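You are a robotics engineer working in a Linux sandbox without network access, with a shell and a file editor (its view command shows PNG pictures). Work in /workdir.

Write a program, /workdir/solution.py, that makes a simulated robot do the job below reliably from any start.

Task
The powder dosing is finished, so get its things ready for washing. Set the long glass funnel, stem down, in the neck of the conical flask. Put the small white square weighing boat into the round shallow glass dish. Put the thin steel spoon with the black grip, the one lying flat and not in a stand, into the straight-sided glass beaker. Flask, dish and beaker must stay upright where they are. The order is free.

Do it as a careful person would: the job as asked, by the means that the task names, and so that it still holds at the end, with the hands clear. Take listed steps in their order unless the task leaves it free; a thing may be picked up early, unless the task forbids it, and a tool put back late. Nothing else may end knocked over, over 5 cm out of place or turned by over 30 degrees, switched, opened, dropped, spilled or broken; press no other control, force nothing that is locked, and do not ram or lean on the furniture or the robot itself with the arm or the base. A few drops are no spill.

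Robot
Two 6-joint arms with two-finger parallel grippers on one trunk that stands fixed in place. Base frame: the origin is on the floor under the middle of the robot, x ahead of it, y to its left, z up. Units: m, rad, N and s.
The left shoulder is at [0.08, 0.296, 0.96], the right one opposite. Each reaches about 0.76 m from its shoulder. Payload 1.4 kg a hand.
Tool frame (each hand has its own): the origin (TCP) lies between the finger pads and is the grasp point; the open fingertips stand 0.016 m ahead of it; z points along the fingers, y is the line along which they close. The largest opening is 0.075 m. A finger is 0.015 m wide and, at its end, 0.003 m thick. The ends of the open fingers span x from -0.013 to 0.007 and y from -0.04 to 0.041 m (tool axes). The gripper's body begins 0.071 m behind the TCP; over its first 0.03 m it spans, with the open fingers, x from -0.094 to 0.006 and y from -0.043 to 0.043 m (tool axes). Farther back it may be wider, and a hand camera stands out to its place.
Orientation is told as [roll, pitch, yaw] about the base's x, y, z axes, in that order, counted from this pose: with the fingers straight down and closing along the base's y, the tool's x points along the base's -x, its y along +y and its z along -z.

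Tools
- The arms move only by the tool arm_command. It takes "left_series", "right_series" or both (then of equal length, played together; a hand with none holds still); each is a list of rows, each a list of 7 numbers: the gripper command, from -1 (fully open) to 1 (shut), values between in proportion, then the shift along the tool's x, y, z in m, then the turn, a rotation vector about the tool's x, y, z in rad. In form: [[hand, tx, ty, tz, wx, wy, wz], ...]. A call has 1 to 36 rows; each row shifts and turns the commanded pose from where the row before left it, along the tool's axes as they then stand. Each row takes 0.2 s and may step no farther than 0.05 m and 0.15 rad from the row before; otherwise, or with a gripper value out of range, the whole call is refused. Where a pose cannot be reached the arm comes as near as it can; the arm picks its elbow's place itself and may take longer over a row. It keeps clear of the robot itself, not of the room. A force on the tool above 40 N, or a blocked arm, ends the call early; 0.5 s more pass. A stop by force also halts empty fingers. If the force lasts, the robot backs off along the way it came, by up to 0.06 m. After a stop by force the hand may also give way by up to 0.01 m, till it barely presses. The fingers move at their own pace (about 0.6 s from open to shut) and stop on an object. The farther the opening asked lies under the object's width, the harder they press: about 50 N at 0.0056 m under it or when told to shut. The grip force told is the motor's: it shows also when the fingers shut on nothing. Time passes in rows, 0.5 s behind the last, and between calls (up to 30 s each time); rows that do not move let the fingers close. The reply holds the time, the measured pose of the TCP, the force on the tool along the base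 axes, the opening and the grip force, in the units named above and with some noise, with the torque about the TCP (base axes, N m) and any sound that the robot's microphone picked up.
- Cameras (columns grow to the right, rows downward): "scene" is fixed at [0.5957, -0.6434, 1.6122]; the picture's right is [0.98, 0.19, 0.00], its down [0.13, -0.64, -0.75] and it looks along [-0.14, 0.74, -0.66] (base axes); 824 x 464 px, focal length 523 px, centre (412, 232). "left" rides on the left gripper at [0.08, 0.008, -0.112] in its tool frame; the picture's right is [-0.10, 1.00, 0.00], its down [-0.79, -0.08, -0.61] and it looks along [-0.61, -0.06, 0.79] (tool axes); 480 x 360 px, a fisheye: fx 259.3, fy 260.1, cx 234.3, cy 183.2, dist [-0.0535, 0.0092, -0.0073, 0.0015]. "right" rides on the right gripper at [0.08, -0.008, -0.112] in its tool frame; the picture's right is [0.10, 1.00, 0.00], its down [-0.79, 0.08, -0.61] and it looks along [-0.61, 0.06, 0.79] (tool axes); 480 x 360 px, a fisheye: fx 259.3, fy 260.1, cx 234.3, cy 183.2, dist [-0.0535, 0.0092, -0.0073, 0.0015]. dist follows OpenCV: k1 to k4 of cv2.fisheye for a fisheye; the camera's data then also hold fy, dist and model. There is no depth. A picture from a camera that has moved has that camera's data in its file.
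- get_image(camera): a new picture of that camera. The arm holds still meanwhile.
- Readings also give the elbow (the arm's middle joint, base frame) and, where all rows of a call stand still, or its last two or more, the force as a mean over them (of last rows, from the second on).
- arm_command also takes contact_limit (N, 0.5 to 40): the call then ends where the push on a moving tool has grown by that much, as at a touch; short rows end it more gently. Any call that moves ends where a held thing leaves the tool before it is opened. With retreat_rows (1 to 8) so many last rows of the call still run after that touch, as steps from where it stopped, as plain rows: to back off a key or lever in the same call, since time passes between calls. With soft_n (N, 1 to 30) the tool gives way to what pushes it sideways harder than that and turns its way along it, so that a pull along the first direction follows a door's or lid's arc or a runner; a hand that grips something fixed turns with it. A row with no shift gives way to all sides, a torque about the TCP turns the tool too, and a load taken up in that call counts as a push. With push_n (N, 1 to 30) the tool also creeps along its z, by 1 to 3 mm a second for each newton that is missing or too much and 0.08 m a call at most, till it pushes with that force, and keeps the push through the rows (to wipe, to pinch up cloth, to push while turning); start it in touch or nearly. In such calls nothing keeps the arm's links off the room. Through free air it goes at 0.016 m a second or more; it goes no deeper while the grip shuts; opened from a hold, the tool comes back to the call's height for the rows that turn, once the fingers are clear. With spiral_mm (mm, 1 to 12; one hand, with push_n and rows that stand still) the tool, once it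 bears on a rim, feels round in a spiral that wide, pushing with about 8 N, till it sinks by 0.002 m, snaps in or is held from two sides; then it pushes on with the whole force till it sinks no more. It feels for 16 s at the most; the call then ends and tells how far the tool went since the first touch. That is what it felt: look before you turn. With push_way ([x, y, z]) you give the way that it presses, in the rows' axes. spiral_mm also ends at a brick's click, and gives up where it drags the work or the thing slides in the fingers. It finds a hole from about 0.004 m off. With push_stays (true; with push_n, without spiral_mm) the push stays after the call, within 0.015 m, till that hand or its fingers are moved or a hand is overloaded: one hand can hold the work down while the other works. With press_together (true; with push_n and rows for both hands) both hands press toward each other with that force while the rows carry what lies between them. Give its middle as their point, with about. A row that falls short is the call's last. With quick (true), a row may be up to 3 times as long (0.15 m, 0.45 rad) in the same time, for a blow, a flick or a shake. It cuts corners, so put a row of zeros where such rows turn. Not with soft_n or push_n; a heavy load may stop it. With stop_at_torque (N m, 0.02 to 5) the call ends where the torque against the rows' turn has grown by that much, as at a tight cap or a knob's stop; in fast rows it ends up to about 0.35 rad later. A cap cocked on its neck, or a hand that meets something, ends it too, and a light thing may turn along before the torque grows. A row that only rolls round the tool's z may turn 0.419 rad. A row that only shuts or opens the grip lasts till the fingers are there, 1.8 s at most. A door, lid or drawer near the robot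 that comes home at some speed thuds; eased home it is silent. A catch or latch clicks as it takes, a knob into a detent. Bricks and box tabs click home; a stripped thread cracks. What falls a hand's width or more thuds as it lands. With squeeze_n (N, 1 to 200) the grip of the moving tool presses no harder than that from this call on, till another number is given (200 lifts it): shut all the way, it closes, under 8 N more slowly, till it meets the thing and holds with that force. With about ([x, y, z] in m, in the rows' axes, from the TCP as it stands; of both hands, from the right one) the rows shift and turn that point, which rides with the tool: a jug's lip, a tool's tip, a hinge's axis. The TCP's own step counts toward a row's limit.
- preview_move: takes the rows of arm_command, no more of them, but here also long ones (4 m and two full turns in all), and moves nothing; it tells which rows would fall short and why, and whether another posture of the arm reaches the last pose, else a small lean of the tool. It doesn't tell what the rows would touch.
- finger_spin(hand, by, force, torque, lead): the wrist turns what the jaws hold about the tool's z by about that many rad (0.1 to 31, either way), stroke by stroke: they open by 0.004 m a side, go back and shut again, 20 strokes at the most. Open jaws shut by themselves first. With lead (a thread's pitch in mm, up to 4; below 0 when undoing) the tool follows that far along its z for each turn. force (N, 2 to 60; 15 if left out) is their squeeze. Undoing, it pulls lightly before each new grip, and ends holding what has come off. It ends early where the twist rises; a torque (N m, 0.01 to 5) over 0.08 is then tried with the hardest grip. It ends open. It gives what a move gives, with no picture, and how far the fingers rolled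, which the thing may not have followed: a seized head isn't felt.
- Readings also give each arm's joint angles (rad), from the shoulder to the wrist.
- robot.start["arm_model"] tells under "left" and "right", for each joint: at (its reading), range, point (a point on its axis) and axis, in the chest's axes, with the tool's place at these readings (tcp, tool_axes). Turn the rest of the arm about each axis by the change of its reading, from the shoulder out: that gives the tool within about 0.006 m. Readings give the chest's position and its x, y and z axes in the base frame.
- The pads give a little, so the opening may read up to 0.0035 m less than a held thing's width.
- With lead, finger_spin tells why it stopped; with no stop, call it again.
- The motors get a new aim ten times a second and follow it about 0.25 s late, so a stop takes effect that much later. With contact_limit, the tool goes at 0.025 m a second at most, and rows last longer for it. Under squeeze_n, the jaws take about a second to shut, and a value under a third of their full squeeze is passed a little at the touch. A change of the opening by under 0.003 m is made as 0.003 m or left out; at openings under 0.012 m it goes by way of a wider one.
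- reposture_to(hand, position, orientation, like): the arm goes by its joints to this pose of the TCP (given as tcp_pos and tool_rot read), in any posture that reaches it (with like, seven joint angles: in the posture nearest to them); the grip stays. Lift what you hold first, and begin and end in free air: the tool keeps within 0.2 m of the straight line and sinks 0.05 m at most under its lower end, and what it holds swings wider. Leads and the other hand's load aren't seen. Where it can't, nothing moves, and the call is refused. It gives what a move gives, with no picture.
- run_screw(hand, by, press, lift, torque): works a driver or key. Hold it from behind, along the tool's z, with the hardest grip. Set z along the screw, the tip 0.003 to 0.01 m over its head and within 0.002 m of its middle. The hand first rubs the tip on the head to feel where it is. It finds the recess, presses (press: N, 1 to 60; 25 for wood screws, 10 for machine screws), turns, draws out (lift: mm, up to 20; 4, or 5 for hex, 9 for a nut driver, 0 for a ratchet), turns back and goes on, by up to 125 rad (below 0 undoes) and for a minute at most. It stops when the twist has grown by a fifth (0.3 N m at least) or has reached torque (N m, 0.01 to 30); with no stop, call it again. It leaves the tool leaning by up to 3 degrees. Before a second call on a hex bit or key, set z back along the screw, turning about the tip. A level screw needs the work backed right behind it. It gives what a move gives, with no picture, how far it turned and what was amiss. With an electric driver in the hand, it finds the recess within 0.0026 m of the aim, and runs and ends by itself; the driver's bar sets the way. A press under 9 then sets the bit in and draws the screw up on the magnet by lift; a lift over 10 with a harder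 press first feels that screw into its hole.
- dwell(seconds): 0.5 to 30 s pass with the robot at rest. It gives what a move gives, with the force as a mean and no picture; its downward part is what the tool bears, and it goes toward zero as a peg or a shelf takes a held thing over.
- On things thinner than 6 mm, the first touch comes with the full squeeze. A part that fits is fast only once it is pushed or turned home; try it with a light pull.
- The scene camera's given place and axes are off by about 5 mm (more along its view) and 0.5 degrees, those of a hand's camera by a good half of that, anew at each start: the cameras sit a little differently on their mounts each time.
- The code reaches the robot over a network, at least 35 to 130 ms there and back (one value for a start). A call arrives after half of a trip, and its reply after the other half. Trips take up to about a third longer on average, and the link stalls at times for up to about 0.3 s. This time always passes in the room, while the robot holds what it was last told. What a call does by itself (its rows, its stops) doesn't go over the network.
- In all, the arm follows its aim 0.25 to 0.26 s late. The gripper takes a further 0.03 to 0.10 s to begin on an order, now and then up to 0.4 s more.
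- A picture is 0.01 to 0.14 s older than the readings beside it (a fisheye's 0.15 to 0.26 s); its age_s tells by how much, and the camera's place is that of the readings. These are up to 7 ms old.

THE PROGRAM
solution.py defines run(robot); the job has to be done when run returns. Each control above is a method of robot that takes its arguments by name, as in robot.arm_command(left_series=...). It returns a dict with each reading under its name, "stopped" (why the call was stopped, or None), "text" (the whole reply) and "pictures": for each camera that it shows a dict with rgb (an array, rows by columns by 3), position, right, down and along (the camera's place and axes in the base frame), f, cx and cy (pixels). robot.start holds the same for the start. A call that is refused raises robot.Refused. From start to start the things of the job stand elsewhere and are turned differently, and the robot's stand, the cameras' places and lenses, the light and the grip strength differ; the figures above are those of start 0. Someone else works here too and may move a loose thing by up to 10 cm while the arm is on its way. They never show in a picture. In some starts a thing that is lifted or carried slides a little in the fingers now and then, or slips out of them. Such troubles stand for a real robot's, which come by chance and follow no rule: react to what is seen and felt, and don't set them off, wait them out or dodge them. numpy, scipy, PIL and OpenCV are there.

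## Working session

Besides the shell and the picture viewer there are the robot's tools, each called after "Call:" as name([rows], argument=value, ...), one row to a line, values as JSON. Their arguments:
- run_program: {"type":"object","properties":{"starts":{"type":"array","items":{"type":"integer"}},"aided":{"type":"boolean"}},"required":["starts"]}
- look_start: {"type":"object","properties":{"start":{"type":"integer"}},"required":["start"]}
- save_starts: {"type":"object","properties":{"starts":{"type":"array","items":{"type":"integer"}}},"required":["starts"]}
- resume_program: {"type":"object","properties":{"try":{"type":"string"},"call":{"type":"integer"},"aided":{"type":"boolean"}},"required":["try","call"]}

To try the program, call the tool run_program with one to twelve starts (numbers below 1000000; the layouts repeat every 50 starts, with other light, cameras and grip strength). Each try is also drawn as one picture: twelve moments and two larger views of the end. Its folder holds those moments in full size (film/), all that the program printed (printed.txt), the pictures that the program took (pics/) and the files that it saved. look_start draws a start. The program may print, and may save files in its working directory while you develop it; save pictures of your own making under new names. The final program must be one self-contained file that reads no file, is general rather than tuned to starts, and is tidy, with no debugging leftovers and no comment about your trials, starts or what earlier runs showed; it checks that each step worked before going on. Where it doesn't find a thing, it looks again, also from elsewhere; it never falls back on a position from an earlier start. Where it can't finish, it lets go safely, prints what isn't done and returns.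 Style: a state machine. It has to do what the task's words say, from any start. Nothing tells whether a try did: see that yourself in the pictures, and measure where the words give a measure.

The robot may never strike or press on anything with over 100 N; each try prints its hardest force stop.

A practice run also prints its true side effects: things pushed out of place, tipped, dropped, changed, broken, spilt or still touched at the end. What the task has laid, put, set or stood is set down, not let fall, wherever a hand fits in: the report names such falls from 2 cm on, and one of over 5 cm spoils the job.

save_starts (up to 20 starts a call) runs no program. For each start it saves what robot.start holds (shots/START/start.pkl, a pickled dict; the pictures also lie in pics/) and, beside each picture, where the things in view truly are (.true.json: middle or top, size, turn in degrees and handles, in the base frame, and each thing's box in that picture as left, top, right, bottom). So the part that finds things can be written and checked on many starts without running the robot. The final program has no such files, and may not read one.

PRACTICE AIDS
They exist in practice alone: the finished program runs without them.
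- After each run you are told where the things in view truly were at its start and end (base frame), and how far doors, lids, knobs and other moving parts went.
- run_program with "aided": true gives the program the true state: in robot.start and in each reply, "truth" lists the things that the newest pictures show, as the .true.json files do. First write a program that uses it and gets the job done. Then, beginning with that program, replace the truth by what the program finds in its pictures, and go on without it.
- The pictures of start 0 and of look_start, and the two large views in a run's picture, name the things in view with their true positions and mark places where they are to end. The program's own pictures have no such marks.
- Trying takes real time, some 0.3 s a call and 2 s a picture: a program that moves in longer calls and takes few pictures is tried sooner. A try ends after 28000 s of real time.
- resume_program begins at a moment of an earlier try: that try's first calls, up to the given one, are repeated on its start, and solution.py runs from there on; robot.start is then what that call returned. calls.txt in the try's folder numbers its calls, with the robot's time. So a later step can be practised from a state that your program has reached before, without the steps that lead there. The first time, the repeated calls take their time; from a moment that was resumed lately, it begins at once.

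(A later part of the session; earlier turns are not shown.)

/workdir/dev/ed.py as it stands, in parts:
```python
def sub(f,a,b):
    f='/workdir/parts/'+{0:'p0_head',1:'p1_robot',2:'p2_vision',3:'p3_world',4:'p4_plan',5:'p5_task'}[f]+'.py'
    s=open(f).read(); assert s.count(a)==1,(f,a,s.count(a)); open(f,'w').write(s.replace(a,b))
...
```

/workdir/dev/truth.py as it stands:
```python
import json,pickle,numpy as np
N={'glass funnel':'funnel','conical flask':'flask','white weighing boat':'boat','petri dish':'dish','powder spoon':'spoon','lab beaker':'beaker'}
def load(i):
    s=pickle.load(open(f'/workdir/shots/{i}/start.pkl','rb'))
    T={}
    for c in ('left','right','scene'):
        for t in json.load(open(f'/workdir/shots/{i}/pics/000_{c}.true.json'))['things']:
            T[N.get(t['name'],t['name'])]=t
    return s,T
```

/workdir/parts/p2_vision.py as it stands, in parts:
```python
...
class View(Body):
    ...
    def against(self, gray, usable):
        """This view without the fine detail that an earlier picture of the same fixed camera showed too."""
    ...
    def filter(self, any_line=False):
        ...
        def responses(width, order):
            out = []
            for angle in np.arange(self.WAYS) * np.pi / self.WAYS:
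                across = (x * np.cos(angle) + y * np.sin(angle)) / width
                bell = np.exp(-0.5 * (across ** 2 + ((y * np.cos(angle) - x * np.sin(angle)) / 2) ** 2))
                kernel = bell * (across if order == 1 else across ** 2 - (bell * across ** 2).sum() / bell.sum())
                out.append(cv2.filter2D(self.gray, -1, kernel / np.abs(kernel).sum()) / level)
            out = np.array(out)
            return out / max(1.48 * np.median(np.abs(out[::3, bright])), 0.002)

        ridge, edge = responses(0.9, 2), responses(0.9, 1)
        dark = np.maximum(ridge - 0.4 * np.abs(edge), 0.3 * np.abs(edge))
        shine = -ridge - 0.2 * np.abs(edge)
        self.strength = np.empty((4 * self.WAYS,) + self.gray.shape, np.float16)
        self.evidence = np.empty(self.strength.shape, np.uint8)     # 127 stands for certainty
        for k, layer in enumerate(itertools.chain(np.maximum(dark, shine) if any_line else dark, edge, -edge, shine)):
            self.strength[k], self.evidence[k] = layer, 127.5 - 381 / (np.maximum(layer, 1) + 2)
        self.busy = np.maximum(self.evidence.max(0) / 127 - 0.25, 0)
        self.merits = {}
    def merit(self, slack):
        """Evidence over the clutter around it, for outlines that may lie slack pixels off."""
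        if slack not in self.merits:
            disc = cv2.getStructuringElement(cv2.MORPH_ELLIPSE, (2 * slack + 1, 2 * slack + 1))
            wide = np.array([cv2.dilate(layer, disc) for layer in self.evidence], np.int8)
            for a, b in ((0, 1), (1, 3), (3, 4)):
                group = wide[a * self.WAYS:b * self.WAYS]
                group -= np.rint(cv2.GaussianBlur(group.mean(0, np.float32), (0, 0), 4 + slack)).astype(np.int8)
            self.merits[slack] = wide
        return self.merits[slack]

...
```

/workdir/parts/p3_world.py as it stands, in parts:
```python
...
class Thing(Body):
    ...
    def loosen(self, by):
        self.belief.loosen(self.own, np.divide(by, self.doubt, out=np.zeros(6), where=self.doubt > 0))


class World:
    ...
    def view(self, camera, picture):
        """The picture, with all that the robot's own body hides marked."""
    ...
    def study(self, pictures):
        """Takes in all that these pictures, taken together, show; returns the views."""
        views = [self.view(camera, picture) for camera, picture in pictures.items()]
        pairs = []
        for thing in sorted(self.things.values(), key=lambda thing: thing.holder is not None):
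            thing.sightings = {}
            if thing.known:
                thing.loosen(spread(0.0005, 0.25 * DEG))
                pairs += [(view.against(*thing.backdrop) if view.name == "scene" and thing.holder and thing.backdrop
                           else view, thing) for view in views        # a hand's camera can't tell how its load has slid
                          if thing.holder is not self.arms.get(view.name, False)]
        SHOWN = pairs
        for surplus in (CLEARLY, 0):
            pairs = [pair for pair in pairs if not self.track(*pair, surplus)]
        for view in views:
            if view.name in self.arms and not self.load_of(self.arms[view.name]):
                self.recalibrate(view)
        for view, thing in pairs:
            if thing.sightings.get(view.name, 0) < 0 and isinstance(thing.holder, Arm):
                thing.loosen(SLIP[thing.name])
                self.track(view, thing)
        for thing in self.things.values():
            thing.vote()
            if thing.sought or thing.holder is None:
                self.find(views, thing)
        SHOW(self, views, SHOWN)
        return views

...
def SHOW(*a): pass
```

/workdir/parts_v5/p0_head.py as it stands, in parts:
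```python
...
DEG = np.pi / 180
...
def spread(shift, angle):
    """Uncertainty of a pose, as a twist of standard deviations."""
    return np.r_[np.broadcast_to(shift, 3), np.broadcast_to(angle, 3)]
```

```bash
cd /workdir; cat parts/p5_task.py
```

```text
# ------------------------------------------------------------------------------------ moving

class Driver:
    """Moves the arms to true poses and takes the pictures."""

    LAG = np.array([0.17, 0.55, 0.4, 0.4, 0.25, 0.25]) * DEG      # how far friction keeps each joint behind its aim

    def __init__(self, robot, world, planner):
        self.robot, self.world, self.planner = robot, world, planner

    def look(self, *cameras):
        return self.world.study({camera: self.robot.get_image(camera=camera)["pictures"][camera] for camera in cameras})

    def send(self, arm, steps, **options):
        rows = [[float(arm.grip), *map(float, step)] for step in steps]
        reply = self.robot.arm_command(**{arm.hand + "_series": rows}, **options)
        for each in self.world.arms.values():
            each.read(reply)
        for thing in self.world.things.values():
            if thing.holder is arm:
                thing.loosen(SLIP[thing.name] * min(len(rows) / 60, 0.5))
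        if reply["stopped"]:
            arm.lead = np.zeros(6)
            raise Trouble(f"the {arm.hand} arm stopped: {reply['stopped']}")

    def play(self, arm, path, pace=1.0, rest=2):
        """Runs along a path of joint angles, easing in and out and leading by the joints' lag."""
        def steps_along(joints):
            poses = links(arm.hand, np.array(joints))[3]
            shift, axes = compose(inverse(pick_one(poses, slice(-1))), pick_one(poses, slice(1, None)))
            return np.hstack([shift, turn_of(axes)])

        effort = np.linalg.norm(steps_along(path).reshape(-1, 2, 3), axis=-1) / [0.028, 0.085]
        progress = np.r_[0, np.cumsum(effort.max(1) + 1e-9)]
        share = np.linspace(0, 1, int(1.3 * progress[-1] / pace) + 2)
        times = (share - 0.6 * np.sin(2 * np.pi * share) / (2 * np.pi)) * progress[-1]
        path = np.stack([np.interp(times, progress, angles) for angles in path.T], -1)
        aims = [path[0] + arm.lead]
        for joints, move in zip(path[1:], np.diff(path, axis=0)):
            arm.lead = np.clip(arm.lead + 1.5 * move, -self.LAG, self.LAG)
            aims.append(joints + arm.lead)
        steps = steps_along(aims + aims[-1:] * rest)
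        for part in np.array_split(steps, (len(steps) - 1) // 36 + 1):
            self.send(arm, part)

    def follow(self, arm, path, pace=1.0, rest=2):
        """Plays a path and tells whether the hand got on; if it is held up, it stops pushing."""
        self.play(arm, path, pace, rest)
        start, here, goal = links(arm.hand, np.array([path[0], arm.joints, path[-1]]))[3][0]
        short, come = np.linalg.norm([goal - here, here - start], axis=1)
        held_up = short > 0.03 or short > 0.007 and come < 0.2 * short
        PRINT("   short", round(1000 * short), round(1000 * come), "HELD" * int(held_up))
        if held_up:
            self.play(arm, np.linspace(path[-1], arm.joints, 5), pace)
        if held_up and short > 0.016:
            raise Trouble(f"the {arm.hand} arm is held up")
        return not held_up

    def join(self, arm, path):
        """The path, eased so that it begins where the arm is."""
        return path + np.linspace(1, 0, len(path))[:, None] * (arm.joints - path[0])

    def travel(self, arm, pose, pace=1.0):
        """Goes to a pose by any free path."""
        joints, room = arm.solve(pose)
        if room < -0.003:
            raise Trouble(f"the {arm.hand} arm does not reach")
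        path = self.planner.route(arm, joints)
        halt = max(np.flatnonzero(path[:, 2] > 0.8), default=0)
        if halt > 3 and joints[2] < 0.7:              # an elbow that overshoots its straight position stays locked
            self.follow(arm, path[:halt + 1], pace)
            path = self.join(arm, path[halt:])
        self.follow(arm, path, pace)

    def glide(self, arm, pose, pace=0.4):
        """Goes straight to a pose near by; tells whether the hand got on."""
        poses = twisted(arm.pose(), np.linspace(0, 1, 9)[:, None] * twist_between(arm.pose(), pose))
        return self.follow(arm, self.join(arm, np.clip(arm.solve(poses)[0], JOINT_LOW, JOINT_HIGH)), pace, 3)

    def miss(self, arm, pose, point):
        """How far a point that rides with the tool is from where this pose would put it."""
        return apply(arm.pose()[1] - pose[1], point) + arm.pose()[0] - pose[0]

    def settle(self, arm, pose, point=np.zeros(3), within=0.0015):
        """Glides to a pose, and again while a point that rides with the tool is not there and nothing is in the way."""
        for _ in range(3):
            askew = np.linalg.norm(twist_between(arm.pose(), pose)[3:])
            there = np.linalg.norm(self.miss(arm, pose, point) / within) <= 1 and askew <= 1.5 * DEG
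            if there or not self.glide(arm, pose):
                return

    def open_to(self, arm, opening):
        arm.grip = 1 - 2 * opening / OPEN
        self.send(arm, np.zeros((2, 6)))

    def shut(self, arm, force):
        arm.grip = 1.0
        self.send(arm, np.zeros((8, 6)), squeeze_n=force)

    def park(self, arm):
        """Takes an empty hand out of the way and opens it."""
        pose = np.array([0.3, 0.3 * SIDE[arm.hand], 1.12]), tool_axes(0.0, 35 * DEG)
        if np.linalg.norm(arm.pose()[0] - pose[0]) > 0.04:
            self.travel(arm, pose)
        if arm.grip > -1:
            self.open_to(arm, OPEN)


# ----------------------------------------------------------------------------- state machine

SQUEEZE = {"boat": 3, "spoon": 25, "funnel": 25}
# How far from its vessel's middle, and how high, the lower end of each thing may be when it is in.
INSIDE = {"boat": (0.009, 0.013), "spoon": (0.04, 0.035), "funnel": (0.05, 0.018)}
VIEWPOINTS = ((0.40, 0.30, 1.09, 0, 25), (0.46, 0.15, 1.11, -20, 30), (0.46, 0.05, 1.11, -30, 38),
              (0.36, 0.38, 1.08, 15, 20), (0.34, 0.12, 1.07, -25, 15))        # x, y, z, yaw, tilt of the left hand
GRASPS, SETBACKS, CARRIES = 10, 14, 5                         # the most for each thing; for each grasp


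class State(enum.Enum):
    RAISE = "lift the hands over the bench"
    SURVEY = "find all things"
    CHOOSE = "pick the next thing, the hand and the grip"
    PREPARE = "set the other hand to watch the vessel"
    APPROACH = "bring the hand over the thing"
    GRASP = "take hold of the thing"
    LIFT = "lift the thing"
    CARRY = "bring the thing over its vessel"
    ALIGN = "line the thing up with the vessel's mouth"
    LOWER = "lower the thing in"
    RELEASE = "let go and draw back"
    CHECK = "see that the thing is in"
    NUDGE = "draw the boat off the dish's rim"
    LAY_DOWN = "lay the thing on the bench for a new grip"
    RECOVER = "get clear after a step that failed"
    FINISH = "check the whole job"
    DONE = "nothing more to do"


class Task:
    """Each state has a method of the same name that returns the next state or raises Trouble."""

    def __init__(self, robot):
        self.robot, self.world = robot, World(robot)
        self.planner = Planner(self.world)
        self.driver = Driver(robot, self.world, self.planner)
        self.done, self.failures = set(), []
        self.grasps, self.setbacks, self.carries = collections.Counter(), collections.Counter(), 0
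        self.thing = self.vessel = self.arm = self.helper = None      # the work in hand
        self.part = self.grip = self.way = None                       # its plan; with no way, it is only laid anew
        self.posted, self.posts = False, []                           # whether the helper watches; from where it did

    def run(self):
        state = State.RAISE
        while state is not State.DONE:
            try:
                STEP_NOTE(self, state)
                state = getattr(self, "do_" + state.name.lower())()
            except (Trouble, self.robot.Refused, np.linalg.LinAlgError) as trouble:
                print(f"Could not {state.value}: {trouble}")
                PRINT("TROUBLE", trouble)
                self.failures.append(state)
                self.setbacks[self.thing] += 1
                state = State.RECOVER if self.setbacks[self.thing] < SETBACKS + 6 else State.DONE
        for name, vessel in VESSEL.items():
            print(f"The {name} is in the {vessel}." if name in self.done else
                  f"NOT DONE: the {name} has not been seen in the {vessel}.")

    # What the states share.

    def watch(self, thing, *cameras):
        """Looks till the thing shows at rest, or has twice not shown."""
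        unseen = 0
        for _ in range(10):
            before = thing.pose()
            self.driver.look(*cameras)
            unseen += not thing.seen()
            if unseen == 2 or thing.seen() and not differs(before, thing.pose(), 0.005, 4 * DEG):
                return

    def cameras(self):
        """The cameras that face the vessel, the best first."""
        return [self.helper.hand] * self.posted + ["scene", self.arm.hand]

    def holding(self):
        return self.arm.grip == 1 and self.arm.opening > 0.6 * WIDTH[self.part]

    def check_hold(self):
        if not self.holding():
            raise Trouble(f"the {self.thing.name} has left the fingers")

    def grasp_pose(self):
        return compose(self.thing.pose(), self.grip)

    def lowered(self, depth):
        grip = inverse(self.thing.seat()) if self.thing.holder is self.arm else self.grip
        return lowering(self.thing.name, grip, self.vessel.pose()[0], self.way, depth)

    def low_end(self):
        """The held thing's lower end, in the tool frame."""
        return compose(self.thing.seat(), (-LOW_END[self.thing.name] * UP, np.eye(3)))[0]

    def is_in(self, thing):
        """Whether the newest pictures show a thing standing with its lower end down in its vessel."""
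        vessel = self.world.things[VESSEL[thing.name]]
        if not (thing.seen() and vessel.known):
            return False
        end = compose(thing.pose(), (-LOW_END[thing.name] * UP, np.eye(3)))[0] - vessel.pose()[0]
        radius, height = INSIDE[thing.name]
        return thing.pose()[1][2, 2] > 0.65 and end[2] < height and np.hypot(*end[:2]) < radius

    def post_helper(self, farthest, *poses):
        """Brings the free hand to where it sees the vessel's mouth from the side, clear of the
        working hand's way through these poses and into the vessel."""
        arm, last = self.arm, self.lowered(1)
        stops = [arm.solve(pose)[0] for pose in (*poses, self.lowered(0), last, withdrawn(self.thing.name, last))]
        postures = np.vstack([arm.joints] + [np.linspace(a, b, 3) for a, b in itertools.pairwise(stops)])
        mouth = self.vessel.pose()[0] + (PROFILES[self.vessel.name][-1].imag + 0.02) * UP
        swept = np.vstack(arm.balls(postures, OPEN))
        pose = self.planner.lookout(self.helper, mouth, last[1][:, 1], swept, self.posts, farthest)
        if pose is not None:
            self.posts.append(pose[0])
            self.driver.travel(self.helper, pose)
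            self.posted = True

    def park_helper(self):
        self.posted = False
        self.driver.park(self.helper)

    def park_both(self):
        self.posted = False
        stuck = self.failures.count(State.RECOVER) % 2 == 1           # then the other arm may be in the way
        for arm in sorted(self.world.arms.values(), key=lambda arm: (arm is self.arm) != stuck):
            self.driver.park(arm)

    # The states.

    def do_raise(self):
        pictures = self.robot.start["pictures"]
        self.world.study({"scene": pictures["scene"]})
        for arm in self.world.arms.values():
            self.world.calibrate_mount(arm, pictures[arm.hand])
            position = arm.pose()[0]
            if position[2] < 1.0:
                self.driver.glide(arm, shifted(arm.pose(), (1.0 - position[2]) * UP), 1.0)
            high = [(np.array([0.3, 0.3 * SIDE[arm.hand], z]), tool_axes(0.0, tilt * DEG))
                    for z, tilt in ((1.05, 15), (1.12, 35))]
            self.driver.follow(arm, np.vstack([np.linspace(a, b, 8) for a, b in itertools.pairwise(
                [arm.joints] + [arm.solve(pose)[0] for pose in high])]))
        return State.SURVEY

    def do_survey(self):
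        things = self.world.things.values()
        self.driver.look("scene", *SIDE)
        for (x, y, z, yaw, tilt), arm in itertools.product(VIEWPOINTS, self.world.arms.values()):
            if not any(thing.sought for thing in things):
                break
            side = SIDE[arm.hand]
            pose = np.array([x, y * side, z]), tool_axes(yaw * side * DEG, tilt * DEG)
            self.driver.park(self.planner.other(arm))
            if self.planner.margin(arm, pose, OPEN) > 0.01:
                self.driver.travel(arm, pose)
                self.driver.look(arm.hand, "scene")
        for thing in things:
            thing.sought = not thing.known
        return State.CHOOSE

    def do_choose(self):
        self.done.update(name for name in VESSEL if self.is_in(self.world.things[name]))
        self.park_both()
        for name in VESSEL:
            thing, vessel = self.world.things[name], self.world.things[VESSEL[name]]
            located = thing.known and vessel.known and (thing.holder is None or thing.seen())
            if name in self.done or not located or self.grasps[thing] >= GRASPS or self.setbacks[thing] >= SETBACKS:
                continue
            (margin, arm, self.grip, self.way), self.part = self.planner.taking(name, thing.pose()), name
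            PRINT(name, margin, arm and arm.hand)
            if margin < ENOUGH and thing.fallen and name in STEM:
                other = self.planner.relaying(thing)
                PRINT("relay", other[0], other[2] and other[2][0], other[2] and compose(thing.pose(), other[2])[1][:, 2])
                if other[0] > margin + ENOUGH:
                    (margin, arm, self.grip), self.part, self.way = other, STEM[name], None
            if name == "boat" and not differs(thing.pose(), vessel.pose(), 0.06 if margin > ENOUGH else 0.09, np.pi):
                (margin, arm, self.grip), self.part, self.way = self.planner.nudging(thing, vessel), None, None
            if margin > -ENOUGH:
                self.grasps[thing] += 1
                self.thing, self.vessel, self.arm, self.helper = thing, vessel, arm, self.planner.other(arm)
                return State.APPROACH if self.way is None else State.PREPARE
        left = [name for name in VESSEL if name not in self.done]
        if left and self.failures.count(State.CHOOSE) < 2:
            for name in left:
                self.world.things[name].question()
                self.world.things[VESSEL[name]].question()
            raise Trouble(f"no way to take the {left[0]} as things show")
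        return State.FINISH

    def do_prepare(self):
        self.carries, self.posts = 0, []
        scene, = self.driver.look("scene")
        self.thing.backdrop = scene.gray, scene.usable
        if self.thing.name != "boat":
            self.post_helper(0.45, above(self.grasp_pose(), 0.09), self.grasp_pose())
            self.driver.look(self.helper.hand)
        return State.APPROACH

    def do_approach(self):
        arm, thing = self.arm, self.thing
        wide, planned = WIDE[self.part], self.grasp_pose()
        thing.witnesses.discard(arm.hand)
        for height in (0.09, 0.035):
            pose = above(self.grasp_pose(), height)
            if height > 0.05 and self.planner.margin(arm, pose, wide) < 0.01:
                continue
            if height < 0.05 or self.planner.margin(arm, pose, OPEN) < 0.015:
                self.driver.open_to(arm, wide)
            self.driver.travel(arm, pose)
            self.watch(thing, "scene", arm.hand)
            if not thing.seen():
                thing.lose()
                raise Trouble(f"the {thing.name} is not there")
            if differs(planned, self.grasp_pose(), 0.025, 10 * DEG):
                return State.CHOOSE
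        if arm.hand not in thing.witnesses and self.setbacks[thing] < 4:
            thing.question()
            raise Trouble(f"the {thing.name} does not show under the hand")
        return State.GRASP if self.part else State.NUDGE

    def do_grasp(self):
        arm, thing = self.arm, self.thing
        if self.planner.grasping(arm, thing.name, self.part, self.grasp_pose()) < -2 * ENOUGH:
            return State.CHOOSE
        for share in (0.5, 0.1):
            planned = self.grasp_pose()
            self.driver.glide(arm, twisted(planned, share * twist_between(planned, above(planned))))
            self.watch(thing, arm.hand)
            if not thing.seen():
                self.driver.look("scene", arm.hand)
            if thing.missed() or differs(planned, self.grasp_pose(), 0.01, 8 * DEG):
                raise Trouble(f"the {thing.name} is not between the fingers")
        self.driver.settle(arm, self.grasp_pose(), FINGERTIP)
        self.driver.shut(arm, SQUEEZE[thing.name])
        if not self.holding() or arm.opening > WIDTH[self.part] + 0.003:
            raise Trouble(f"the fingers did not close on the {thing.name} as planned")
        thing.attach(arm, squared(self.part, compose(inverse(arm.pose()), thing.pose())),
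                     spread([0.002, 0.0008, 0.002], np.array([1.5, 2, 1.5]) * DEG))
        return State.LIFT

    def do_lift(self):
        self.driver.glide(self.arm, above(self.arm.pose(), 0.02))
        self.check_hold()
        return State.CARRY

    def do_carry(self):
        arm, name, grip = self.arm, self.thing.name, inverse(self.thing.seat())
        self.carries += 1
        if self.way is None or self.carries > CARRIES or self.setbacks[self.thing] >= SETBACKS:
            return State.LAY_DOWN
        worth, margin, self.way = self.planner.placing(arm, name, grip)
        if self.posted and self.planner.placing(arm, name, grip, NOBODY)[0] > worth + ENOUGH:
            self.park_helper()
            _, margin, self.way = self.planner.placing(arm, name, grip)
        PRINT(margin, self.way)
        if margin < -ENOUGH:
            return State.LAY_DOWN
        pose = shifted(self.lowered(0), 0.025 * UP)
        if name == "boat" or arm.solve(pose)[1] < 0.003:
            pose = shifted(self.lowered(0), 0.01 * UP)
        self.driver.travel(arm, pose, 0.8)
        return State.ALIGN

    def do_align(self):
        arm, thing, vessel = self.arm, self.thing, self.vessel
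        planned = self.lowered(0)
        if not self.posted and (thing.name != "boat" or self.carries > 1):
            self.post_helper(0.6)
        for _ in range(5):
            self.check_hold()
            self.watch(vessel, *self.cameras())
            for each in [vessel] + [thing] * (thing.name != "boat"):
                if each.missed() or not each.seen() and self.carries < 3:       # out of all sight, it goes by the grip
                    raise Trouble(f"the {each.name} does not show")
            if arm.solve(self.lowered(0))[1] < 0.005:
                self.way = self.planner.placing(arm, thing.name, inverse(thing.seat()))[2]
            aim = self.lowered(0)
            if differs(planned, aim, 0.03, 8 * DEG):
                return State.CARRY
            off = self.driver.miss(arm, aim, self.low_end())
            if np.hypot(*off[:2]) < 0.004 and abs(off[2]) < 0.015 and not differs(aim, arm.pose(), 0.02, 3 * DEG):
                return State.LOWER
            self.driver.settle(arm, aim, self.low_end(), np.array([0.002, 0.002, 0.006]))
        raise Trouble(f"the {thing.name} does not come to rest over the {vessel.name}")

    def do_lower(self):
        arm, name = self.arm, self.thing.name
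        for depth in {"boat": (0.75,), "spoon": (0.4, 0.85), "funnel": (0.2, 0.55, 0.9)}[name]:
            self.driver.glide(arm, self.lowered(depth))
            self.check_hold()
            planned = self.vessel.pose()
            self.driver.look(self.helper.hand if self.posted else arm.hand)
            if differs(planned, self.vessel.pose(), 0.008, np.pi):
                raise Trouble(f"the {self.vessel.name} has moved")
        self.driver.settle(arm, self.lowered(1), self.low_end(), np.array([0.002, 0.002, 0.003]))
        return State.RELEASE

    def do_release(self):
        arm, thing, name = self.arm, self.thing, self.thing.name
        seat = compose(inverse(self.vessel.pose()), compose(self.lowered(1), thing.seat()))
        if name == "funnel":
            thing.attach(self.vessel, ((FUNNEL_STEM + 0.004) * UP, np.eye(3)),
                         spread([0.006, 0.006, 0.003], [4 * DEG, 4 * DEG, 0]))
        elif name == "spoon":
            thing.attach(self.vessel, shifted(seat, -0.004 * UP), spread([0.005, 0.005, 0.003], 12 * DEG), -0.05)
        else:
            thing.attach(self.vessel, (np.r_[seat[0][:2], 0.004], spin(2, yaw_of(seat))),
                         spread([0.005, 0.005, 0.001], [0, 0, 6 * DEG]))
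        for opening in (0.013, 0.017, 0.021, 0.025, 0.029) if name == "funnel" else ():
            self.driver.open_to(arm, opening)              # the cone sinks between the fingers step by step
        self.driver.open_to(arm, LOOSE[name])
        self.driver.glide(arm, withdrawn(name, arm.pose()))
        return State.CHECK

    def do_check(self):
        thing = self.thing
        self.driver.look(*self.cameras())
        if not self.is_in(thing):
            self.park_both()
            thing.loosen(2 * thing.doubt)
            self.driver.look("scene", *SIDE)
        PRINT(thing.sightings, thing.seat()[0])
        if not self.is_in(thing):
            thing.sought = thing.fallen = True
            if thing.name == "boat":
                thing.lose()
            raise Trouble(f"the {thing.name} does not show in the {self.vessel.name}")
        return State.CHOOSE

    def do_nudge(self):
        arm = self.arm
        start, end = nudge(self.thing, self.vessel, self.grasp_pose()[1])
        self.driver.settle(arm, start, FINGERTIP)
        self.driver.glide(arm, end, 0.15)
        self.thing.lose()
        self.driver.glide(arm, above(arm.pose(), 0.06))
        self.driver.open_to(arm, OPEN)
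        return State.SURVEY

    def do_lay_down(self):
        arm, thing = self.arm, self.thing
        self.park_helper()
        self.driver.look("scene", self.helper.hand)
        for swing in np.array([0, 20, -20, 40, -40, 60, -60]) * DEG:      # the bench turns a drooping thing back
            grip = compose(inverse(thing.seat()), (np.zeros(3), spin(1, swing)))
            _, margin, pose = self.planner.laying(arm, thing.name, self.part, grip)
            PRINT(swing, margin, pose[0], pose[1][:, 2])
            if margin > -ENOUGH - 0.002 * self.failures.count(State.LAY_DOWN):
                break
        else:
            raise Trouble(f"no free place for the {thing.name}")
        self.driver.travel(arm, above(pose, 0.035 + 0.12 * abs(np.sin(swing))), 0.8)
        self.driver.settle(arm, pose, FINGERTIP, 0.003)
        self.driver.open_to(arm, WIDE[self.part])
        thing.lose()
        thing.fallen = True
        self.driver.glide(arm, above(arm.pose(), 0.06))
        return State.SURVEY

    def do_recover(self):
        arm, thing, failed = self.arm, self.thing, self.failures[-1]
        if failed in (State.RECOVER, State.LAY_DOWN):                 # what seems to be in the way may be elsewhere
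            self.driver.look("scene", *SIDE)
        if self.failures[-3:] == [State.RECOVER] * 3:
            low = min(self.world.arms.values(), key=lambda each: each.pose()[0][2])
            self.driver.glide(low, above(low.pose(), 0.03))
        if arm is not None and thing.holder is arm:
            self.driver.shut(arm, SQUEEZE[thing.name])
            if self.holding():
                if failed is State.LOWER:
                    self.driver.glide(arm, shifted(arm.pose(), (self.lowered(0)[0][2] - arm.pose()[0][2]) * UP))
                self.park_helper()
                return State.CARRY
            if failed in (State.ALIGN, State.LOWER):
                return State.RELEASE
            thing.lose()
        if failed in (State.GRASP, State.LIFT, State.CARRY, State.NUDGE, State.LAY_DOWN):
            thing.fallen = True
            self.driver.open_to(arm, WIDE[self.part])
            if arm.pose()[0][2] < BENCH + 0.08:
                self.driver.glide(arm, above(arm.pose()))
        self.park_both()
        return State.SURVEY

    def do_finish(self):
        self.park_both()
        self.driver.look("scene", *SIDE)
        placed_things = [self.world.things[name] for name in sorted(self.done)]
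        for thing in placed_things:
            thing.sought = thing.missed()
        if any(thing.sought for thing in placed_things):
            self.driver.look("scene", *SIDE)
        for thing in placed_things:
            if thing.seen() and not self.is_in(thing):
                self.done.remove(thing.name)
                raise Trouble(f"the {thing.name} is no longer in the {VESSEL[thing.name]}")
        self.done.update(name for name in VESSEL if self.is_in(self.world.things[name]))
        return State.DONE


def run(robot):
    Task(robot).run()


def PRINT(*a): pass
def STEP_NOTE(*a): pass
```

```bash
cd /workdir/dev; cat > mem.py <<'E'
import sys,os,tracemalloc,resource,runpy
tracemalloc.start()
sys.argv=sys.argv[1:]
runpy.run_path(sys.argv[0],run_name='__main__')
print('peak traced MB',tracemalloc.get_traced_memory()[1]>>20,'rss',resource.getrusage(0).ru_maxrss>>10)
E
PYTHONPATH=. python mem.py smoke.py 162 | tail -3; PYTHONPATH=. python mem.py t35.py 043_start362 60 | tail -3; cat ../parts/p4_plan.py
```

```text
# ---------------------------------------------------------------------------------- planning

PROFILES = {                                  # shells about each thing's z: radius + 1j * height
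    "beaker": np.array([0.036, 0.036 + 0.095j]),
    "flask": np.array([0.042, 0.042 + 0.01j, 0.0165 + 0.107j, 0.0175 + 0.145j]),
    "dish": np.array([0.044, 0.044 + 0.014j]),
    "funnel": np.array([0.004 - 0.142j, 0.004, 0.045 + 0.094j, 0.094j]),
    "spoon": np.array([0.006 - 0.112j, 0.003 - 0.014j, 0.02 - 0.013j, 0.02 + 0.013j, 0.013j]),
    "boat": np.array([0.03, 0.03 + 0.01j, 0.01j])}
LOAD_BALLS = {
    "funnel": np.vstack([beads([0, 0, -0.138, 0.004], [0, 0, 0, 0.005], 11),
                         beads([0, 0, 0.02, 0.013], [0, 0, 0.065, 0.03], 3),
                         np.c_[ring(0.037, 0.087, 10, LINE)[0], np.full(10, 0.009)]]),
    "spoon": np.vstack([beads([0, 0, -0.106, 0.006], [0, 0, -0.025, 0.004], 7), [[0, 0, 0, 0.016]]]),
    "boat": np.c_[ring(0.024, 0.005, 8, LINE)[0], np.full(8, 0.005)]}
WIDTH = {"boat": 0.045, "spoon": 0.032, "rod": 0.0014, "funnel": 0.0095}    # of the parts that are gripped
WIDE = {"boat": 0.07, "spoon": 0.052, "rod": 0.022, "funnel": 0.036, None: 0.0}     # opening on the way to them
LOOSE = {"boat": 0.054, "spoon": 0.05, "funnel": 0.05}                      # and after letting go
STEM = {"spoon": "rod", "funnel": "funnel"}                                 # the parts that are round
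FINGERTIP = np.array([0.006, 0, 0.018])
STEM_GRIP = 0.014                             # below the funnel's cone
LOW_END = {"boat": 0.0, "spoon": SPOON_LENGTH, "funnel": FUNNEL_STEM}
ENOUGH, PLENTY = 0.002, 0.02                  # margins of reach and clearance
NOBODY = np.zeros((0, 4))                     # no balls of another arm to keep clear of


class Trouble(Exception):
    """A step could not be done, or did not work."""


def pick_one(poses, index):
    return poses[0][index], poses[1][index]


def worth_of(margin):
    """The last millimetres of a margin count most."""
    return margin - 3 * np.maximum(0.008 - margin, 0)


def grid(*ranges):
    return [values.ravel() for values in np.meshgrid(*ranges)]


def grips(name):
    """Ways to take a thing: tool poses in its frame, and what each costs over the best way."""
    if name == "boat":
        side, tilt = grid(np.arange(4) * 90, np.arange(20, 53, 4))
        axes = tool_axes(side * DEG, tilt * DEG)
        return (0.002 * UP - axes @ FINGERTIP, axes), 1e-4 * np.abs(tilt - 30)
    if name == "spoon":
        skew, roll, tilt = grid((-8, 0, 8), (-14, -7, 0, 7, 14), np.arange(3, 37, 3))
        axes = spin(0, skew * DEG) @ spin(2, roll * DEG) @ spin(1, (90 - tilt) * DEG)
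        tips = np.stack([SPOON_GRIP[0] - 0.0035 - 0.0004 * np.abs(roll), 0 * tilt, 0.0003 * tilt], -1)
        return (tips - axes @ FINGERTIP, axes), 1e-4 * (np.abs(tilt - 15) + 5 * np.abs(roll) + 4 * np.abs(skew))
    roll, tilt = grid(np.arange(-45, 46, 15), np.arange(5, 31, 5))
    axes = spin(2, roll * DEG) @ spin(1, (90 - tilt) * DEG)
    return (-STEM_GRIP * UP - axes @ [-0.002, 0, 0.003], axes), 1e-4 * (np.abs(tilt - 15) + 0.7 * np.abs(roll))


def stem_grips(name):
    """Ways to take a fallen spoon by its rod or a funnel by its stem, each from all sides: tool
    poses [way, side] in the thing's frame, and their costs."""
    places, tilts, depth = {"spoon": ((-0.04, -0.052, -0.064), np.arange(-40, 41, 20), 0.01),
                            "funnel": ((-0.017, -0.032, -0.047), (6, 14, 22, 30), 0.004)}[name]
    ways = np.array([way for way in itertools.product(places, tilts, (0, 180)) if way[1] >= 0 or way[2]])
    place, tilt, flip = ways.T[..., None]
    axes = spin(2, np.arange(0, 360, 15) * DEG) @ spin(0, flip * DEG) @ spin(1, (90 - tilt) * DEG)
    return (place[..., None] * UP - axes @ [-0.002, 0, depth], axes), 0.1 * (places[0] - place)


def roll_of(grip):
    """From which side, about the thing's z, the fingers come."""
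    return np.arctan2(grip[1][1, 2], grip[1][0, 2])


def squared(part, seat):
    """A thing's pose in the tool frame once the closing fingers have centred and aligned it."""
    across = unit(seat[1][1] * [1, 1, 0]) if part in STEM.values() else np.rint(seat[1][1])
    return seat[0] * [1, 0, 1], turn(np.cross(seat[1] @ across, [0, 1, 0])) @ seat[1]


def above(grasp, height=0.035):
    """A pose from which the hand looks at a thing and goes down to it."""
    return shifted(grasp, height * UP - 0.025 * grasp[1][..., 2])


def lowering(name, grip, vessel, way, depth):
    """Tool poses that hold a thing over (depth 0) or down in (depth 1) its vessel.

    way holds the fingers' heading, how far the thing's top leans that way, and how much the
    last pose is eased (0 to 1) for an arm that is short of room."""
    heading, lean, ease, depth = np.broadcast_arrays(*np.moveaxis(way, -1, 0), depth)
    if name == "funnel":                                              # it turns about the middle of the neck
        lean = lean * (1 - 0.8 * depth)
        ahead, height = 0 * depth, FLASK_HEIGHT - 0.01 + 0 * depth
        along = (1 - depth) * (FUNNEL_STEM + 0.022) + depth * (STEM_GRIP + 0.023)
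    elif name == "spoon":                                             # the grip has to end inside the rim
        ahead, along = -depth * (0.012 + 0.032 * np.sin(lean)), SPOON_LENGTH + 0 * depth
        height = (1 - depth) * (BEAKER_HEIGHT + 0.02) + depth * (0.008 + 0.008 * ease)
    else:
        ahead, along, height = -0.006 * ease, 0 * depth, 0.0075 - 0.02 * np.sin(lean) + 0.03 * (1 - depth)
    facing = spin(2, heading)
    axes = facing @ spin(1, lean) @ spin(2, -roll_of(grip))
    position = vessel + ahead[..., None] * facing[..., 0] + height[..., None] * UP + along[..., None] * axes[..., 2]
    return compose((position, axes), grip)


def withdrawn(name, pose):
    """Where the hand goes when it has let go."""
    back, up = {"boat": (0.02, 0.045), "spoon": (0.06, 0.02), "funnel": (0.07, 0.015)}[name]
    way = pose[1][..., 2] if name == "boat" else unit(pose[1][..., 2] * [1, 1, 0])
    return shifted(pose, up * UP - back * way)


def nudge(boat, dish, axes):
    """Tool poses from which and to which a fingertip in the boat draws it off the dish's rim, to the nearer side."""
    way = (boat.pose()[0] - dish.pose()[0]) * [1, 1, 0]
    out = np.linalg.norm(way)
    radii, height = ((out - 0.01, -0.016), 0.008) if out < 0.043 else ((out + 0.01, out + 0.06), 0.003)
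    return [(dish.pose()[0] + height * UP + radius * unit(way) - axes @ FINGERTIP, axes) for radius in radii]


class Planner:
    """Finds poses and paths that the arms reach and that touch nothing."""

    def __init__(self, world):
        self.world = world

    def other(self, arm):
        return next(other for other in self.world.arms.values() if other is not arm)

    def clearance(self, arm, joints, opening, load=None, work=(), others=None, beyond=0.01):
        """The least gap at each posture. The fingers and the load may come near the things named in work."""
        balls, tool = arm.balls(joints, opening), arm.frames(joints)[3]
        leeway = 0.014 * bool(work) * (np.linalg.norm(balls[..., :3] - tool[0][..., None, :], axis=-1) < 0.055)
        own = balls.shape[-2]
        if load:
            balls = np.concatenate([balls, placed(compose(tool, load[1]), LOAD_BALLS[load[0]])], -2)
        points = balls[..., :3]
        gaps = points[..., 2] - BENCH + bool(work) * (np.arange(balls.shape[-2]) >= own)
        gaps[..., :own] += leeway
        free_to = np.full(gaps.shape, 0.585)          # the bench is taken to be free only up to the job's things
        for thing in self.world.things.values():
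            if not thing.known:
                continue
            profile, (position, axes) = PROFILES[thing.name], thing.bed if thing.holder else thing.pose()
            far = max(position[0] + axes[0, 2] * profile.imag + profile.real * np.hypot(*axes[0, :2]))
            far += 0.014 if thing.name == "boat" else 0.025           # the hand would overhang the low boat
            if thing.proven or not thing.fallen:
                free_to = np.maximum(free_to, far - 1.2 * np.maximum(np.abs(points[..., 1] - position[1]) - 0.05, 0))
            if work[:1] == (thing.name,) or isinstance(thing.holder, Arm):
                continue
            position, axes = thing.pose()
            count = own if thing.name in work else None
            local = (points[..., :count, :] - position) @ axes
            flat = (np.hypot(local[..., 0], local[..., 1]) + 1j * local[..., 2])[..., None] - profile[:-1]
            steps = np.diff(profile)
            apart = np.abs(flat - np.clip((flat / steps).real, 0, 1) * steps).min(-1)
            gaps[..., :count] = np.minimum(gaps[..., :count], apart + (leeway if count else 0))
        gaps = np.minimum(gaps, free_to + beyond - points[..., 0])
        if others is None:
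            others = self.other(arm).balls(self.other(arm).joints, OPEN)
        flat = points.reshape(-1, 3)
        for ball in others[(np.abs(others[:, :3] - np.clip(others[:, :3], flat.min(0), flat.max(0))) < 0.1).all(1)]:
            gaps = np.minimum(gaps, np.linalg.norm(points - ball[:3], axis=-1) - ball[3] - 0.015)
        return (gaps - balls[..., 3]).min(-1)

    def margin(self, arm, poses, opening, load=None, work=(), others=None):
        """The lesser of reach and clearance at each tool pose, up to PLENTY."""
        joints, room = arm.solve(poses)
        room = np.array(np.minimum(room, PLENTY))
        near = room > -0.005
        if near.any():
            room[near] = np.minimum(room[near], self.clearance(arm, joints[near], opening, load, work, others))
        return room

    def placing(self, arm, name, grip, others=None):
        """The best way to put a thing, held so, into its vessel: worth, margin and way."""
        vessel = self.world.things[VESSEL[name]].pose()[0]
        straight = np.arctan2(*(vessel - arm_root(arm.hand))[1::-1])
        leans = np.array({"boat": [0, -5], "spoon": [19, 16, 22], "funnel": [0, -5, -10, -15]}[name])
        swing, lean, ease = grid(np.arange(-60, 61, 10), leans, [0] if name == "funnel" else [0, 0.5, 1])
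        ways, work = np.stack([straight + swing * DEG, lean * DEG, ease], -1), (name, VESSEL[name])
        last = lowering(name, grip, vessel, ways, 1)
        margin = np.minimum(*(self.margin(arm, pose, LOOSE[name], None, work, others)
                              for pose in (last, withdrawn(name, last))))
        cost = 4e-5 * np.abs(swing) + 4e-4 * np.abs(lean - leans[0]) + 0.005 * ease
        best = np.argsort(cost - worth_of(margin))[:20]
        poses = lowering(name, grip, vessel, ways[best, None], np.array([0, 0.4, 0.8, 1]))
        load = name, inverse(grip)
        margin = np.minimum(margin[best], self.margin(arm, poses, WIDTH[name], load, work, others).min(1))
        worth = worth_of(margin) - cost[best]
        return worth.max(), margin[worth.argmax()], ways[best[worth.argmax()]]

    def grasping(self, arm, name, part, grasps, others=None):
        """The margin of grasps on the way down and while the fingers close."""
        stages = [(above(grasps), WIDE[part])]
        stages += [(grasps, opening) for opening in np.linspace(WIDE[part], WIDTH[part], 3)]
        return np.min([self.margin(arm, poses, opening, None, (name,), others) for poses, opening in stages], 0)

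    def taking(self, name, pose):
        """The best hand and grip for taking a thing and putting it into its vessel: margin, arm, grip, way."""
        ways, costs = grips(name)
        grasps, best = compose(pose, ways), (-np.inf, -np.inf, None, None, None)
        for arm in self.world.arms.values():
            margins = self.grasping(arm, name, name, grasps, NOBODY)
            worths = worth_of(margins) - 0.002 * np.abs(arm.solve(grasps)[0][:, 5])
            for k in np.argsort(costs - worths):
                if worths[k] - costs[k] > best[0] and margins[k] > -0.005:
                    grip = inverse(squared(name, inverse(pick_one(ways, k))))
                    worth, margin, way = self.placing(arm, name, grip, NOBODY)
                    worth = min(worths[k], worth) + 0.1 * (worths[k] + worth - 2 * PLENTY) - costs[k]
                    if worth > best[0]:
                        best = worth, min(margins[k], margin), arm, pick_one(ways, k), way
        return best[1:]

    def laying(self, arm, name, part, grip, others=None, floor=-np.inf):
        """The best place to lay a thing, held so, for a new grip: worth (if over floor), margin and tool pose."""
        here = self.world.things[name].pose()[0]
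        x, y, yaw = grid((0.41, 0.45, 0.49), np.clip(here[1], -0.3, 0.3) + np.arange(-0.16, 0.17, 0.04),
                         np.arange(-120, 121, 15) * DEG)
        places = resting(POSTURES[name][0], x + LOW_END[name] * np.maximum(np.cos(yaw), 0), y, yaw)
        poses = compose(shifted(places, (0.004 if part == "rod" else 0.002) * UP),
                        compose((np.zeros(3), spin(2, -roll_of(grip))), grip))
        margin = np.minimum(*(self.margin(arm, each, WIDE[part], (name, inverse(grip)), (name,), others)
                              for each in (poses, above(poses))))
        worths = worth_of(margin) - 0.008 * np.abs(yaw) - 0.02 * np.linalg.norm(places[0] - here, axis=1)
        best = floor, -np.inf, None
        for k in np.argsort(-worths)[:5]:
            if worths[k] > best[0]:
                worth = worths[k] + np.clip(self.taking(name, pick_one(places, k))[0] - 0.012, -0.02, 0)
                if worth > best[0]:
                    best = worth, margin[k], pick_one(poses, k)
        return best

    def relaying(self, thing):
        """The best hand and grip for taking a fallen spoon or funnel only to lay it anew: margin, arm, grip."""
        name, part = thing.name, STEM[thing.name]
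        ways, costs = stem_grips(name)
        grasps, best = compose(thing.pose(), ways), (-np.inf, -np.inf, None, None)
        for arm in self.world.arms.values():
            lowest = (placed(grasps, hand_balls(arm.hand, WIDE[part])) @ [0, 0, 1, -1]).min(-1)
            margins = np.where(lowest > BENCH - 0.001, self.grasping(arm, name, part, grasps, NOBODY), -1)
            worths = worth_of(margins) - costs - 0.008 * np.abs(grasps[1][..., 2, 1])
            for way in np.argsort(-worths.max(1)):
                k = way, worths[way].argmax()
                if margins[k] > -ENOUGH and worths[k] + PLENTY > best[0]:
                    worth, margin, pose = self.laying(arm, name, part, pick_one(ways, k), NOBODY, best[0] - worths[k])
                    if pose is not None:
                        best = worths[k] + worth, min(margins[k], margin), arm, pick_one(ways, k)
        return best[1:]

    def nudging(self, boat, dish):
        """The best hand and pose for drawing the boat off the dish's rim: margin, arm, grip."""
        yaw, tilt = grid(np.arange(-60, 61, 10), np.arange(20, 51, 5))
        start, end = nudge(boat, dish, tool_axes(yaw * DEG, tilt * DEG))
        ways = []
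        for arm in self.world.arms.values():
            margins = np.min([self.margin(arm, poses, 0.0, None, ("boat", "dish"), NOBODY)
                              for poses in (above(start), start, end)], 0)
            k = np.argmax(margins - 1e-4 * np.abs(tilt - 30) - 0.002 * np.abs(arm.solve(start)[0][:, 5]))
            ways.append((margins[k], arm, compose(inverse(boat.pose()), pick_one(start, k))))
        return max(ways, key=lambda way: way[0])

    def lookout(self, arm, point, along, others, used, farthest):
        """A pose from which this arm's camera sees a point from near by, if possible along a given
        line and away from the used places; or None."""
        straight = np.arctan2(*(point - arm_root(arm.hand))[1::-1])
        swing, tilt, distance = grid(np.arange(-45, 46, 15), np.arange(35, 66, 10),
                                     (0.2, 0.25, 0.3, 0.36, 0.43, 0.5, 0.58))
        axes = tool_axes(straight + swing * DEG, tilt * DEG)
        eye = point - distance[:, None] * (axes @ [-0.35, 0, 0.94])
        poses = eye - axes @ arm.mount[0], axes
        sight = point + np.linspace(0.3, 1, 12)[:, None, None] * (eye - point)
        free = (np.linalg.norm(sight[..., None, :] - others[:, :3], axis=-1) - others[:, 3]).min((0, 2))
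        margin = self.margin(arm, poses, OPEN, others=others + [0, 0, 0, 0.02])
        worth = margin + 0.5 * np.minimum(free, 0.04) - 0.1 * distance + 0.015 * np.abs(unit(point - eye) @ along)
        worth -= sum(0.02 * (np.linalg.norm(poses[0] - place, axis=1) < 0.08) for place in used)
        worth = np.where((margin > 0.012) & (distance <= farthest), worth, -1)
        return pick_one(poses, worth.argmax()) if worth.max() > -1 else None

    def route(self, arm, goal):
        """A smooth path of joint angles to the goal that keeps its distance from everything."""
        share = np.linspace(0, 1, 31)[:, None]
        line = arm.joints + share * (goal - arm.joints)
        bulges = np.hstack([6.75 * share * (1 - share) ** 2, 6.75 * share ** 2 * (1 - share)])
        load, opening = self.world.load_of(arm), arm.opening
        plenty, beyond = (0.024, 0.024) if load and load[0] == "boat" else (0.035, 0.01)
        ends = self.clearance(arm, line[[0, -1]], opening, load)
        wanted, least = (np.minimum(ends + slope * np.hstack([share, 1 - share]), most).min(1)
                         for slope, most in ((0.15, plenty), (0.1, 0.009)))
        lift = joints_for(arm.hand, shifted(links(arm.hand, line[[0, -1]])[3], 0.005 * UP))[0] - line[[0, -1]]
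        bends, clear = np.arange(16)[:, None, None] * np.clip(lift, -0.04, 0.04), 0
        low = np.minimum(JOINT_LOW + [0.03, 0.03, 0.4, 0.03, 0.03, 0.03], line)      # the elbow stays well bent
        for sigma in (0.04, 0.1, 0.2, 0.15, 0.1, 0.06, 0.06, 0.3, 0.2, 0.15, 0.1, 0.06, 0.04, 0):
            paths = np.clip(line + bulges @ bends, low, np.maximum(JOINT_HIGH - 0.03, line))
            lack = np.maximum(wanted[1::2] - self.clearance(arm, paths[:, 1::2], opening, load, beyond=beyond), 0)
            height = links(arm.hand, paths)[3][0][..., 2].mean(1) * bool(load)          # a load is carried low
            k = (lack.max(1) + lack.mean(1) + 0.004 * np.square(bends).sum((1, 2)) + 0.2 * height).argmin()
            path, clear = paths[k], clear + (lack[k].max() < 0.008)
            if clear == 2 or not bends[k].any() and clear:
                break
            scatter = sigma * self.world.rng.normal(size=(32, 2, 6)) * [0.6, 1, 1, 1, 0.5, 0.5]
            bends = np.vstack([bends[k] * np.linspace(0.4, 1, 4)[:, None, None], bends[k] + scatter])
        if (self.clearance(arm, path, opening, load, beyond=beyond) < least - 0.003).any():
            raise Trouble(f"no free path for the {arm.hand} arm")
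        return path

Traceback (most recent call last):
  File "/workdir/dev/mem.py", line 4, in <module>
    runpy.run_path(sys.argv[0],run_name='__main__')
    ~~~~~~~~~~~~~~^^^^^^^^^^^^^^^^^^^^^^^^^^^^^^^^^
  File "smoke.py", line 4, in <module>
    import lib
  File "/workdir/dev/lib.py", line 2, in <module>
    for _f in sorted(glob.glob('/workdir/parts/p*.py')): exec(compile(open(_f).read(),_f,'exec'))
                                                         ~~~~^^^^^^^^^^^^^^^^^^^^^^^^^^^^^^^^^^^^
  File "/workdir/parts/p0_head.py", line 13, in <module>
    import cv2
ModuleNotFoundError: No module named 'cv2'
Traceback (most recent call last):
  File "/workdir/dev/mem.py", line 4, in <module>
    runpy.run_path(sys.argv[0],run_name='__main__')
    ~~~~~~~~~~~~~~^^^^^^^^^^^^^^^^^^^^^^^^^^^^^^^^^
  File "t35.py", line 2, in <module>
    import sys,os,re,glob,pickle,cv2,numpy as np,time
ModuleNotFoundError: No module named 'cv2'
```

```bash
cd /workdir/dev; echo $PYTHONPATH; python mem.py smoke.py 162 | tail -3; python mem.py t35.py 043_start362 60 | tail -3
```

```text
The funnel is in the flask.
162 t 117 elbow 0.78 real 9
peak traced MB 200 rss 304
59 LOWER OFF {'funnel': array([11., 20.])} {'funnel': 80}
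043_start362 done 26
peak traced MB 251 rss 353
```

```bash
cd /workdir/dev; cat ed.py; cat strip.py; cat > e_.py <<'E'
from ed import sub
sub(2,'''            out = np.array(out)
            return out / max(1.48 * np.median(np.abs(out[::3, bright])), 0.002)

        ridge, edge = responses(0.9, 2), responses(0.9, 1)
        dark = np.maximum(ridge - 0.4 * np.abs(edge), 0.3 * np.abs(edge))
        shine = -ridge - 0.2 * np.abs(edge)
        self.strength = np.empty((4 * self.WAYS,) + self.gray.shape, np.float16)
        self.evidence = np.empty(self.strength.shape, np.uint8)     # 127 stands for certainty
        for k, layer in enumerate(itertools.chain(np.maximum(dark, shine) if any_line else dark, edge, -edge, shine)):
            self.strength[k], self.evidence[k] = layer, 127.5 - 381 / (np.maximum(layer, 1) + 2)
''','''            grain = max(1.48 * np.median(np.abs([each[bright] for each in out[::3]])), 0.002)
            return (each / grain for each in out)

        self.strength = np.empty((4 * self.WAYS,) + self.gray.shape, np.float16)
        self.evidence = np.empty(self.strength.shape, np.uint8)     # 127 stands for certainty
        for way, (ridge, edge) in enumerate(zip(responses(0.9, 2), responses(0.9, 1))):
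            dark = np.maximum(ridge - 0.4 * np.abs(edge), 0.3 * np.abs(edge))
            shine = -ridge - 0.2 * np.abs(edge)
            for kind, layer in enumerate((np.maximum(dark, shine) if any_line else dark, edge, -edge, shine)):
                k = kind * self.WAYS + way
                self.strength[k], self.evidence[k] = layer, 127.5 - 381 / (np.maximum(layer, 1) + 2)
''')
sub(2,'''            wide = np.array([cv2.dilate(layer, disc) for layer in self.evidence], np.int8)
''','''            wide = np.empty(self.evidence.shape, np.int8)
            for k, layer in enumerate(self.evidence):
                wide[k] = cv2.dilate(layer, disc)
''')
sub(3,'''        pairs = []
        for thing in sorted(self.things.values(), key=lambda thing: thing.holder is not None):
            thing.sightings = {}
            if thing.known:
                thing.loosen(spread(0.0005, 0.25 * DEG))
                pairs += [(view.against(*thing.backdrop) if view.name == "scene" and thing.holder and thing.backdrop
                           else view, thing) for view in views        # a hand's camera can't tell how its load has slid
                          if thing.holder is not self.arms.get(view.name, False)]
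        SHOWN = pairs
''','''        known = [thing for thing in self.things.values() if thing.known]
        for thing in known:
            thing.sightings = {}
            thing.loosen(spread(0.0005, 0.25 * DEG))
        pairs = ((view.against(*thing.backdrop) if view.name == "scene" and thing.holder and thing.backdrop else view,
                  thing) for thing in sorted(known, key=lambda thing: thing.holder is not None) for view in views
                 if thing.holder is not self.arms.get(view.name, False))      # a hand's camera can't see its load slide
''')
sub(3,'SHOW(self, views, SHOWN)','SHOW(self, views, [])')
E
grep -n "sightings" ../parts/p3_world.py | head -30
```

```text
def sub(f,a,b):
    f='/workdir/parts/'+{0:'p0_head',1:'p1_robot',2:'p2_vision',3:'p3_world',4:'p4_plan',5:'p5_task'}[f]+'.py'
    s=open(f).read(); assert s.count(a)==1,(f,a,s.count(a)); open(f,'w').write(s.replace(a,b))
def between(f,a,b,new):
    f='/workdir/parts/'+{0:'p0_head',1:'p1_robot',2:'p2_vision',3:'p3_world',4:'p4_plan',5:'p5_task'}[f]+'.py'
    s=open(f).read(); assert s.count(a)==1,(f,a,s.count(a)); i=s.index(a);j=s.index(b,i+1); open(f,'w').write(s[:i]+new+s[j:])
import re,glob
s=''.join(open(f).read() for f in sorted(glob.glob('/workdir/parts/p*.py')))
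s=re.sub(r'(?m)^\s*(def )?(PRINT|NOTE|SHOW|STEP_NOTE)\(.*\n',lambda m:'\n'*m.group(0)[:len(m.group(0))-len(m.group(0).lstrip())].count('\n'),s)
s=re.sub(r'(?m)^ *SHOWN = pairs\n','',s)
s=re.sub(r'\n+(# -{20,})',r'\n\n\n\1',s)
open('/workdir/solution.py','w').write(s.rstrip()+'\n')
96:        self.sightings = {}                         # merit beyond what is needed, in the newest pictures that can tell
105:        return any(merit >= surplus for merit in self.sightings.values())
108:        return bool(self.sightings) and not self.seen()
111:        """Sums up the sightings; the search for the thing ends when two cameras bear it out."""
112:        if self.sightings:
113:            self.evidence = sum(max(merit, -0.08) for merit in self.sightings.values())
127:        self.slots, self.doubt, self.holder, self.sightings = self.own, doubt, None, {}
136:        self.slots, self.doubt, self.holder, self.sightings = np.r_[self.own, holder.slots], doubt, holder, {}
142:        self.known, self.sought, self.holder, self.sightings, self.evidence = False, True, None, {}, 0.0
204:        thing.sightings.pop(view.name, None)
219:            thing.sightings[view.name] = merit
257:            if other is not thing and other.sightings.get(view.name, -1) >= 0:
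295:            if thing.sightings.get(view.name, -1 if thing.sought else 1) >= enough:
301:                    clear = sum(each > CLEARLY for each in self.trial.sightings.values())
302:                    PRINT("    cand", thing.name, view.name, round(merit, 2), pose[0][:2].round(3), {k[0]: round(float(v), 2) for k, v in self.trial.sightings.items()})
314:            thing.sightings = {}
327:            if thing.sightings.get(view.name, 0) < 0 and isinstance(thing.holder, Arm):
343:        things = [thing for thing in self.things.values() if thing.holder is None and view.name in thing.sightings]
344:        if sum(thing.sightings[view.name] < 0 for thing in things) < 1 or len(things) < 2 \
345:                or sum(thing.sightings[view.name] > CLEARLY for thing in things) > len(things) / 2:
```

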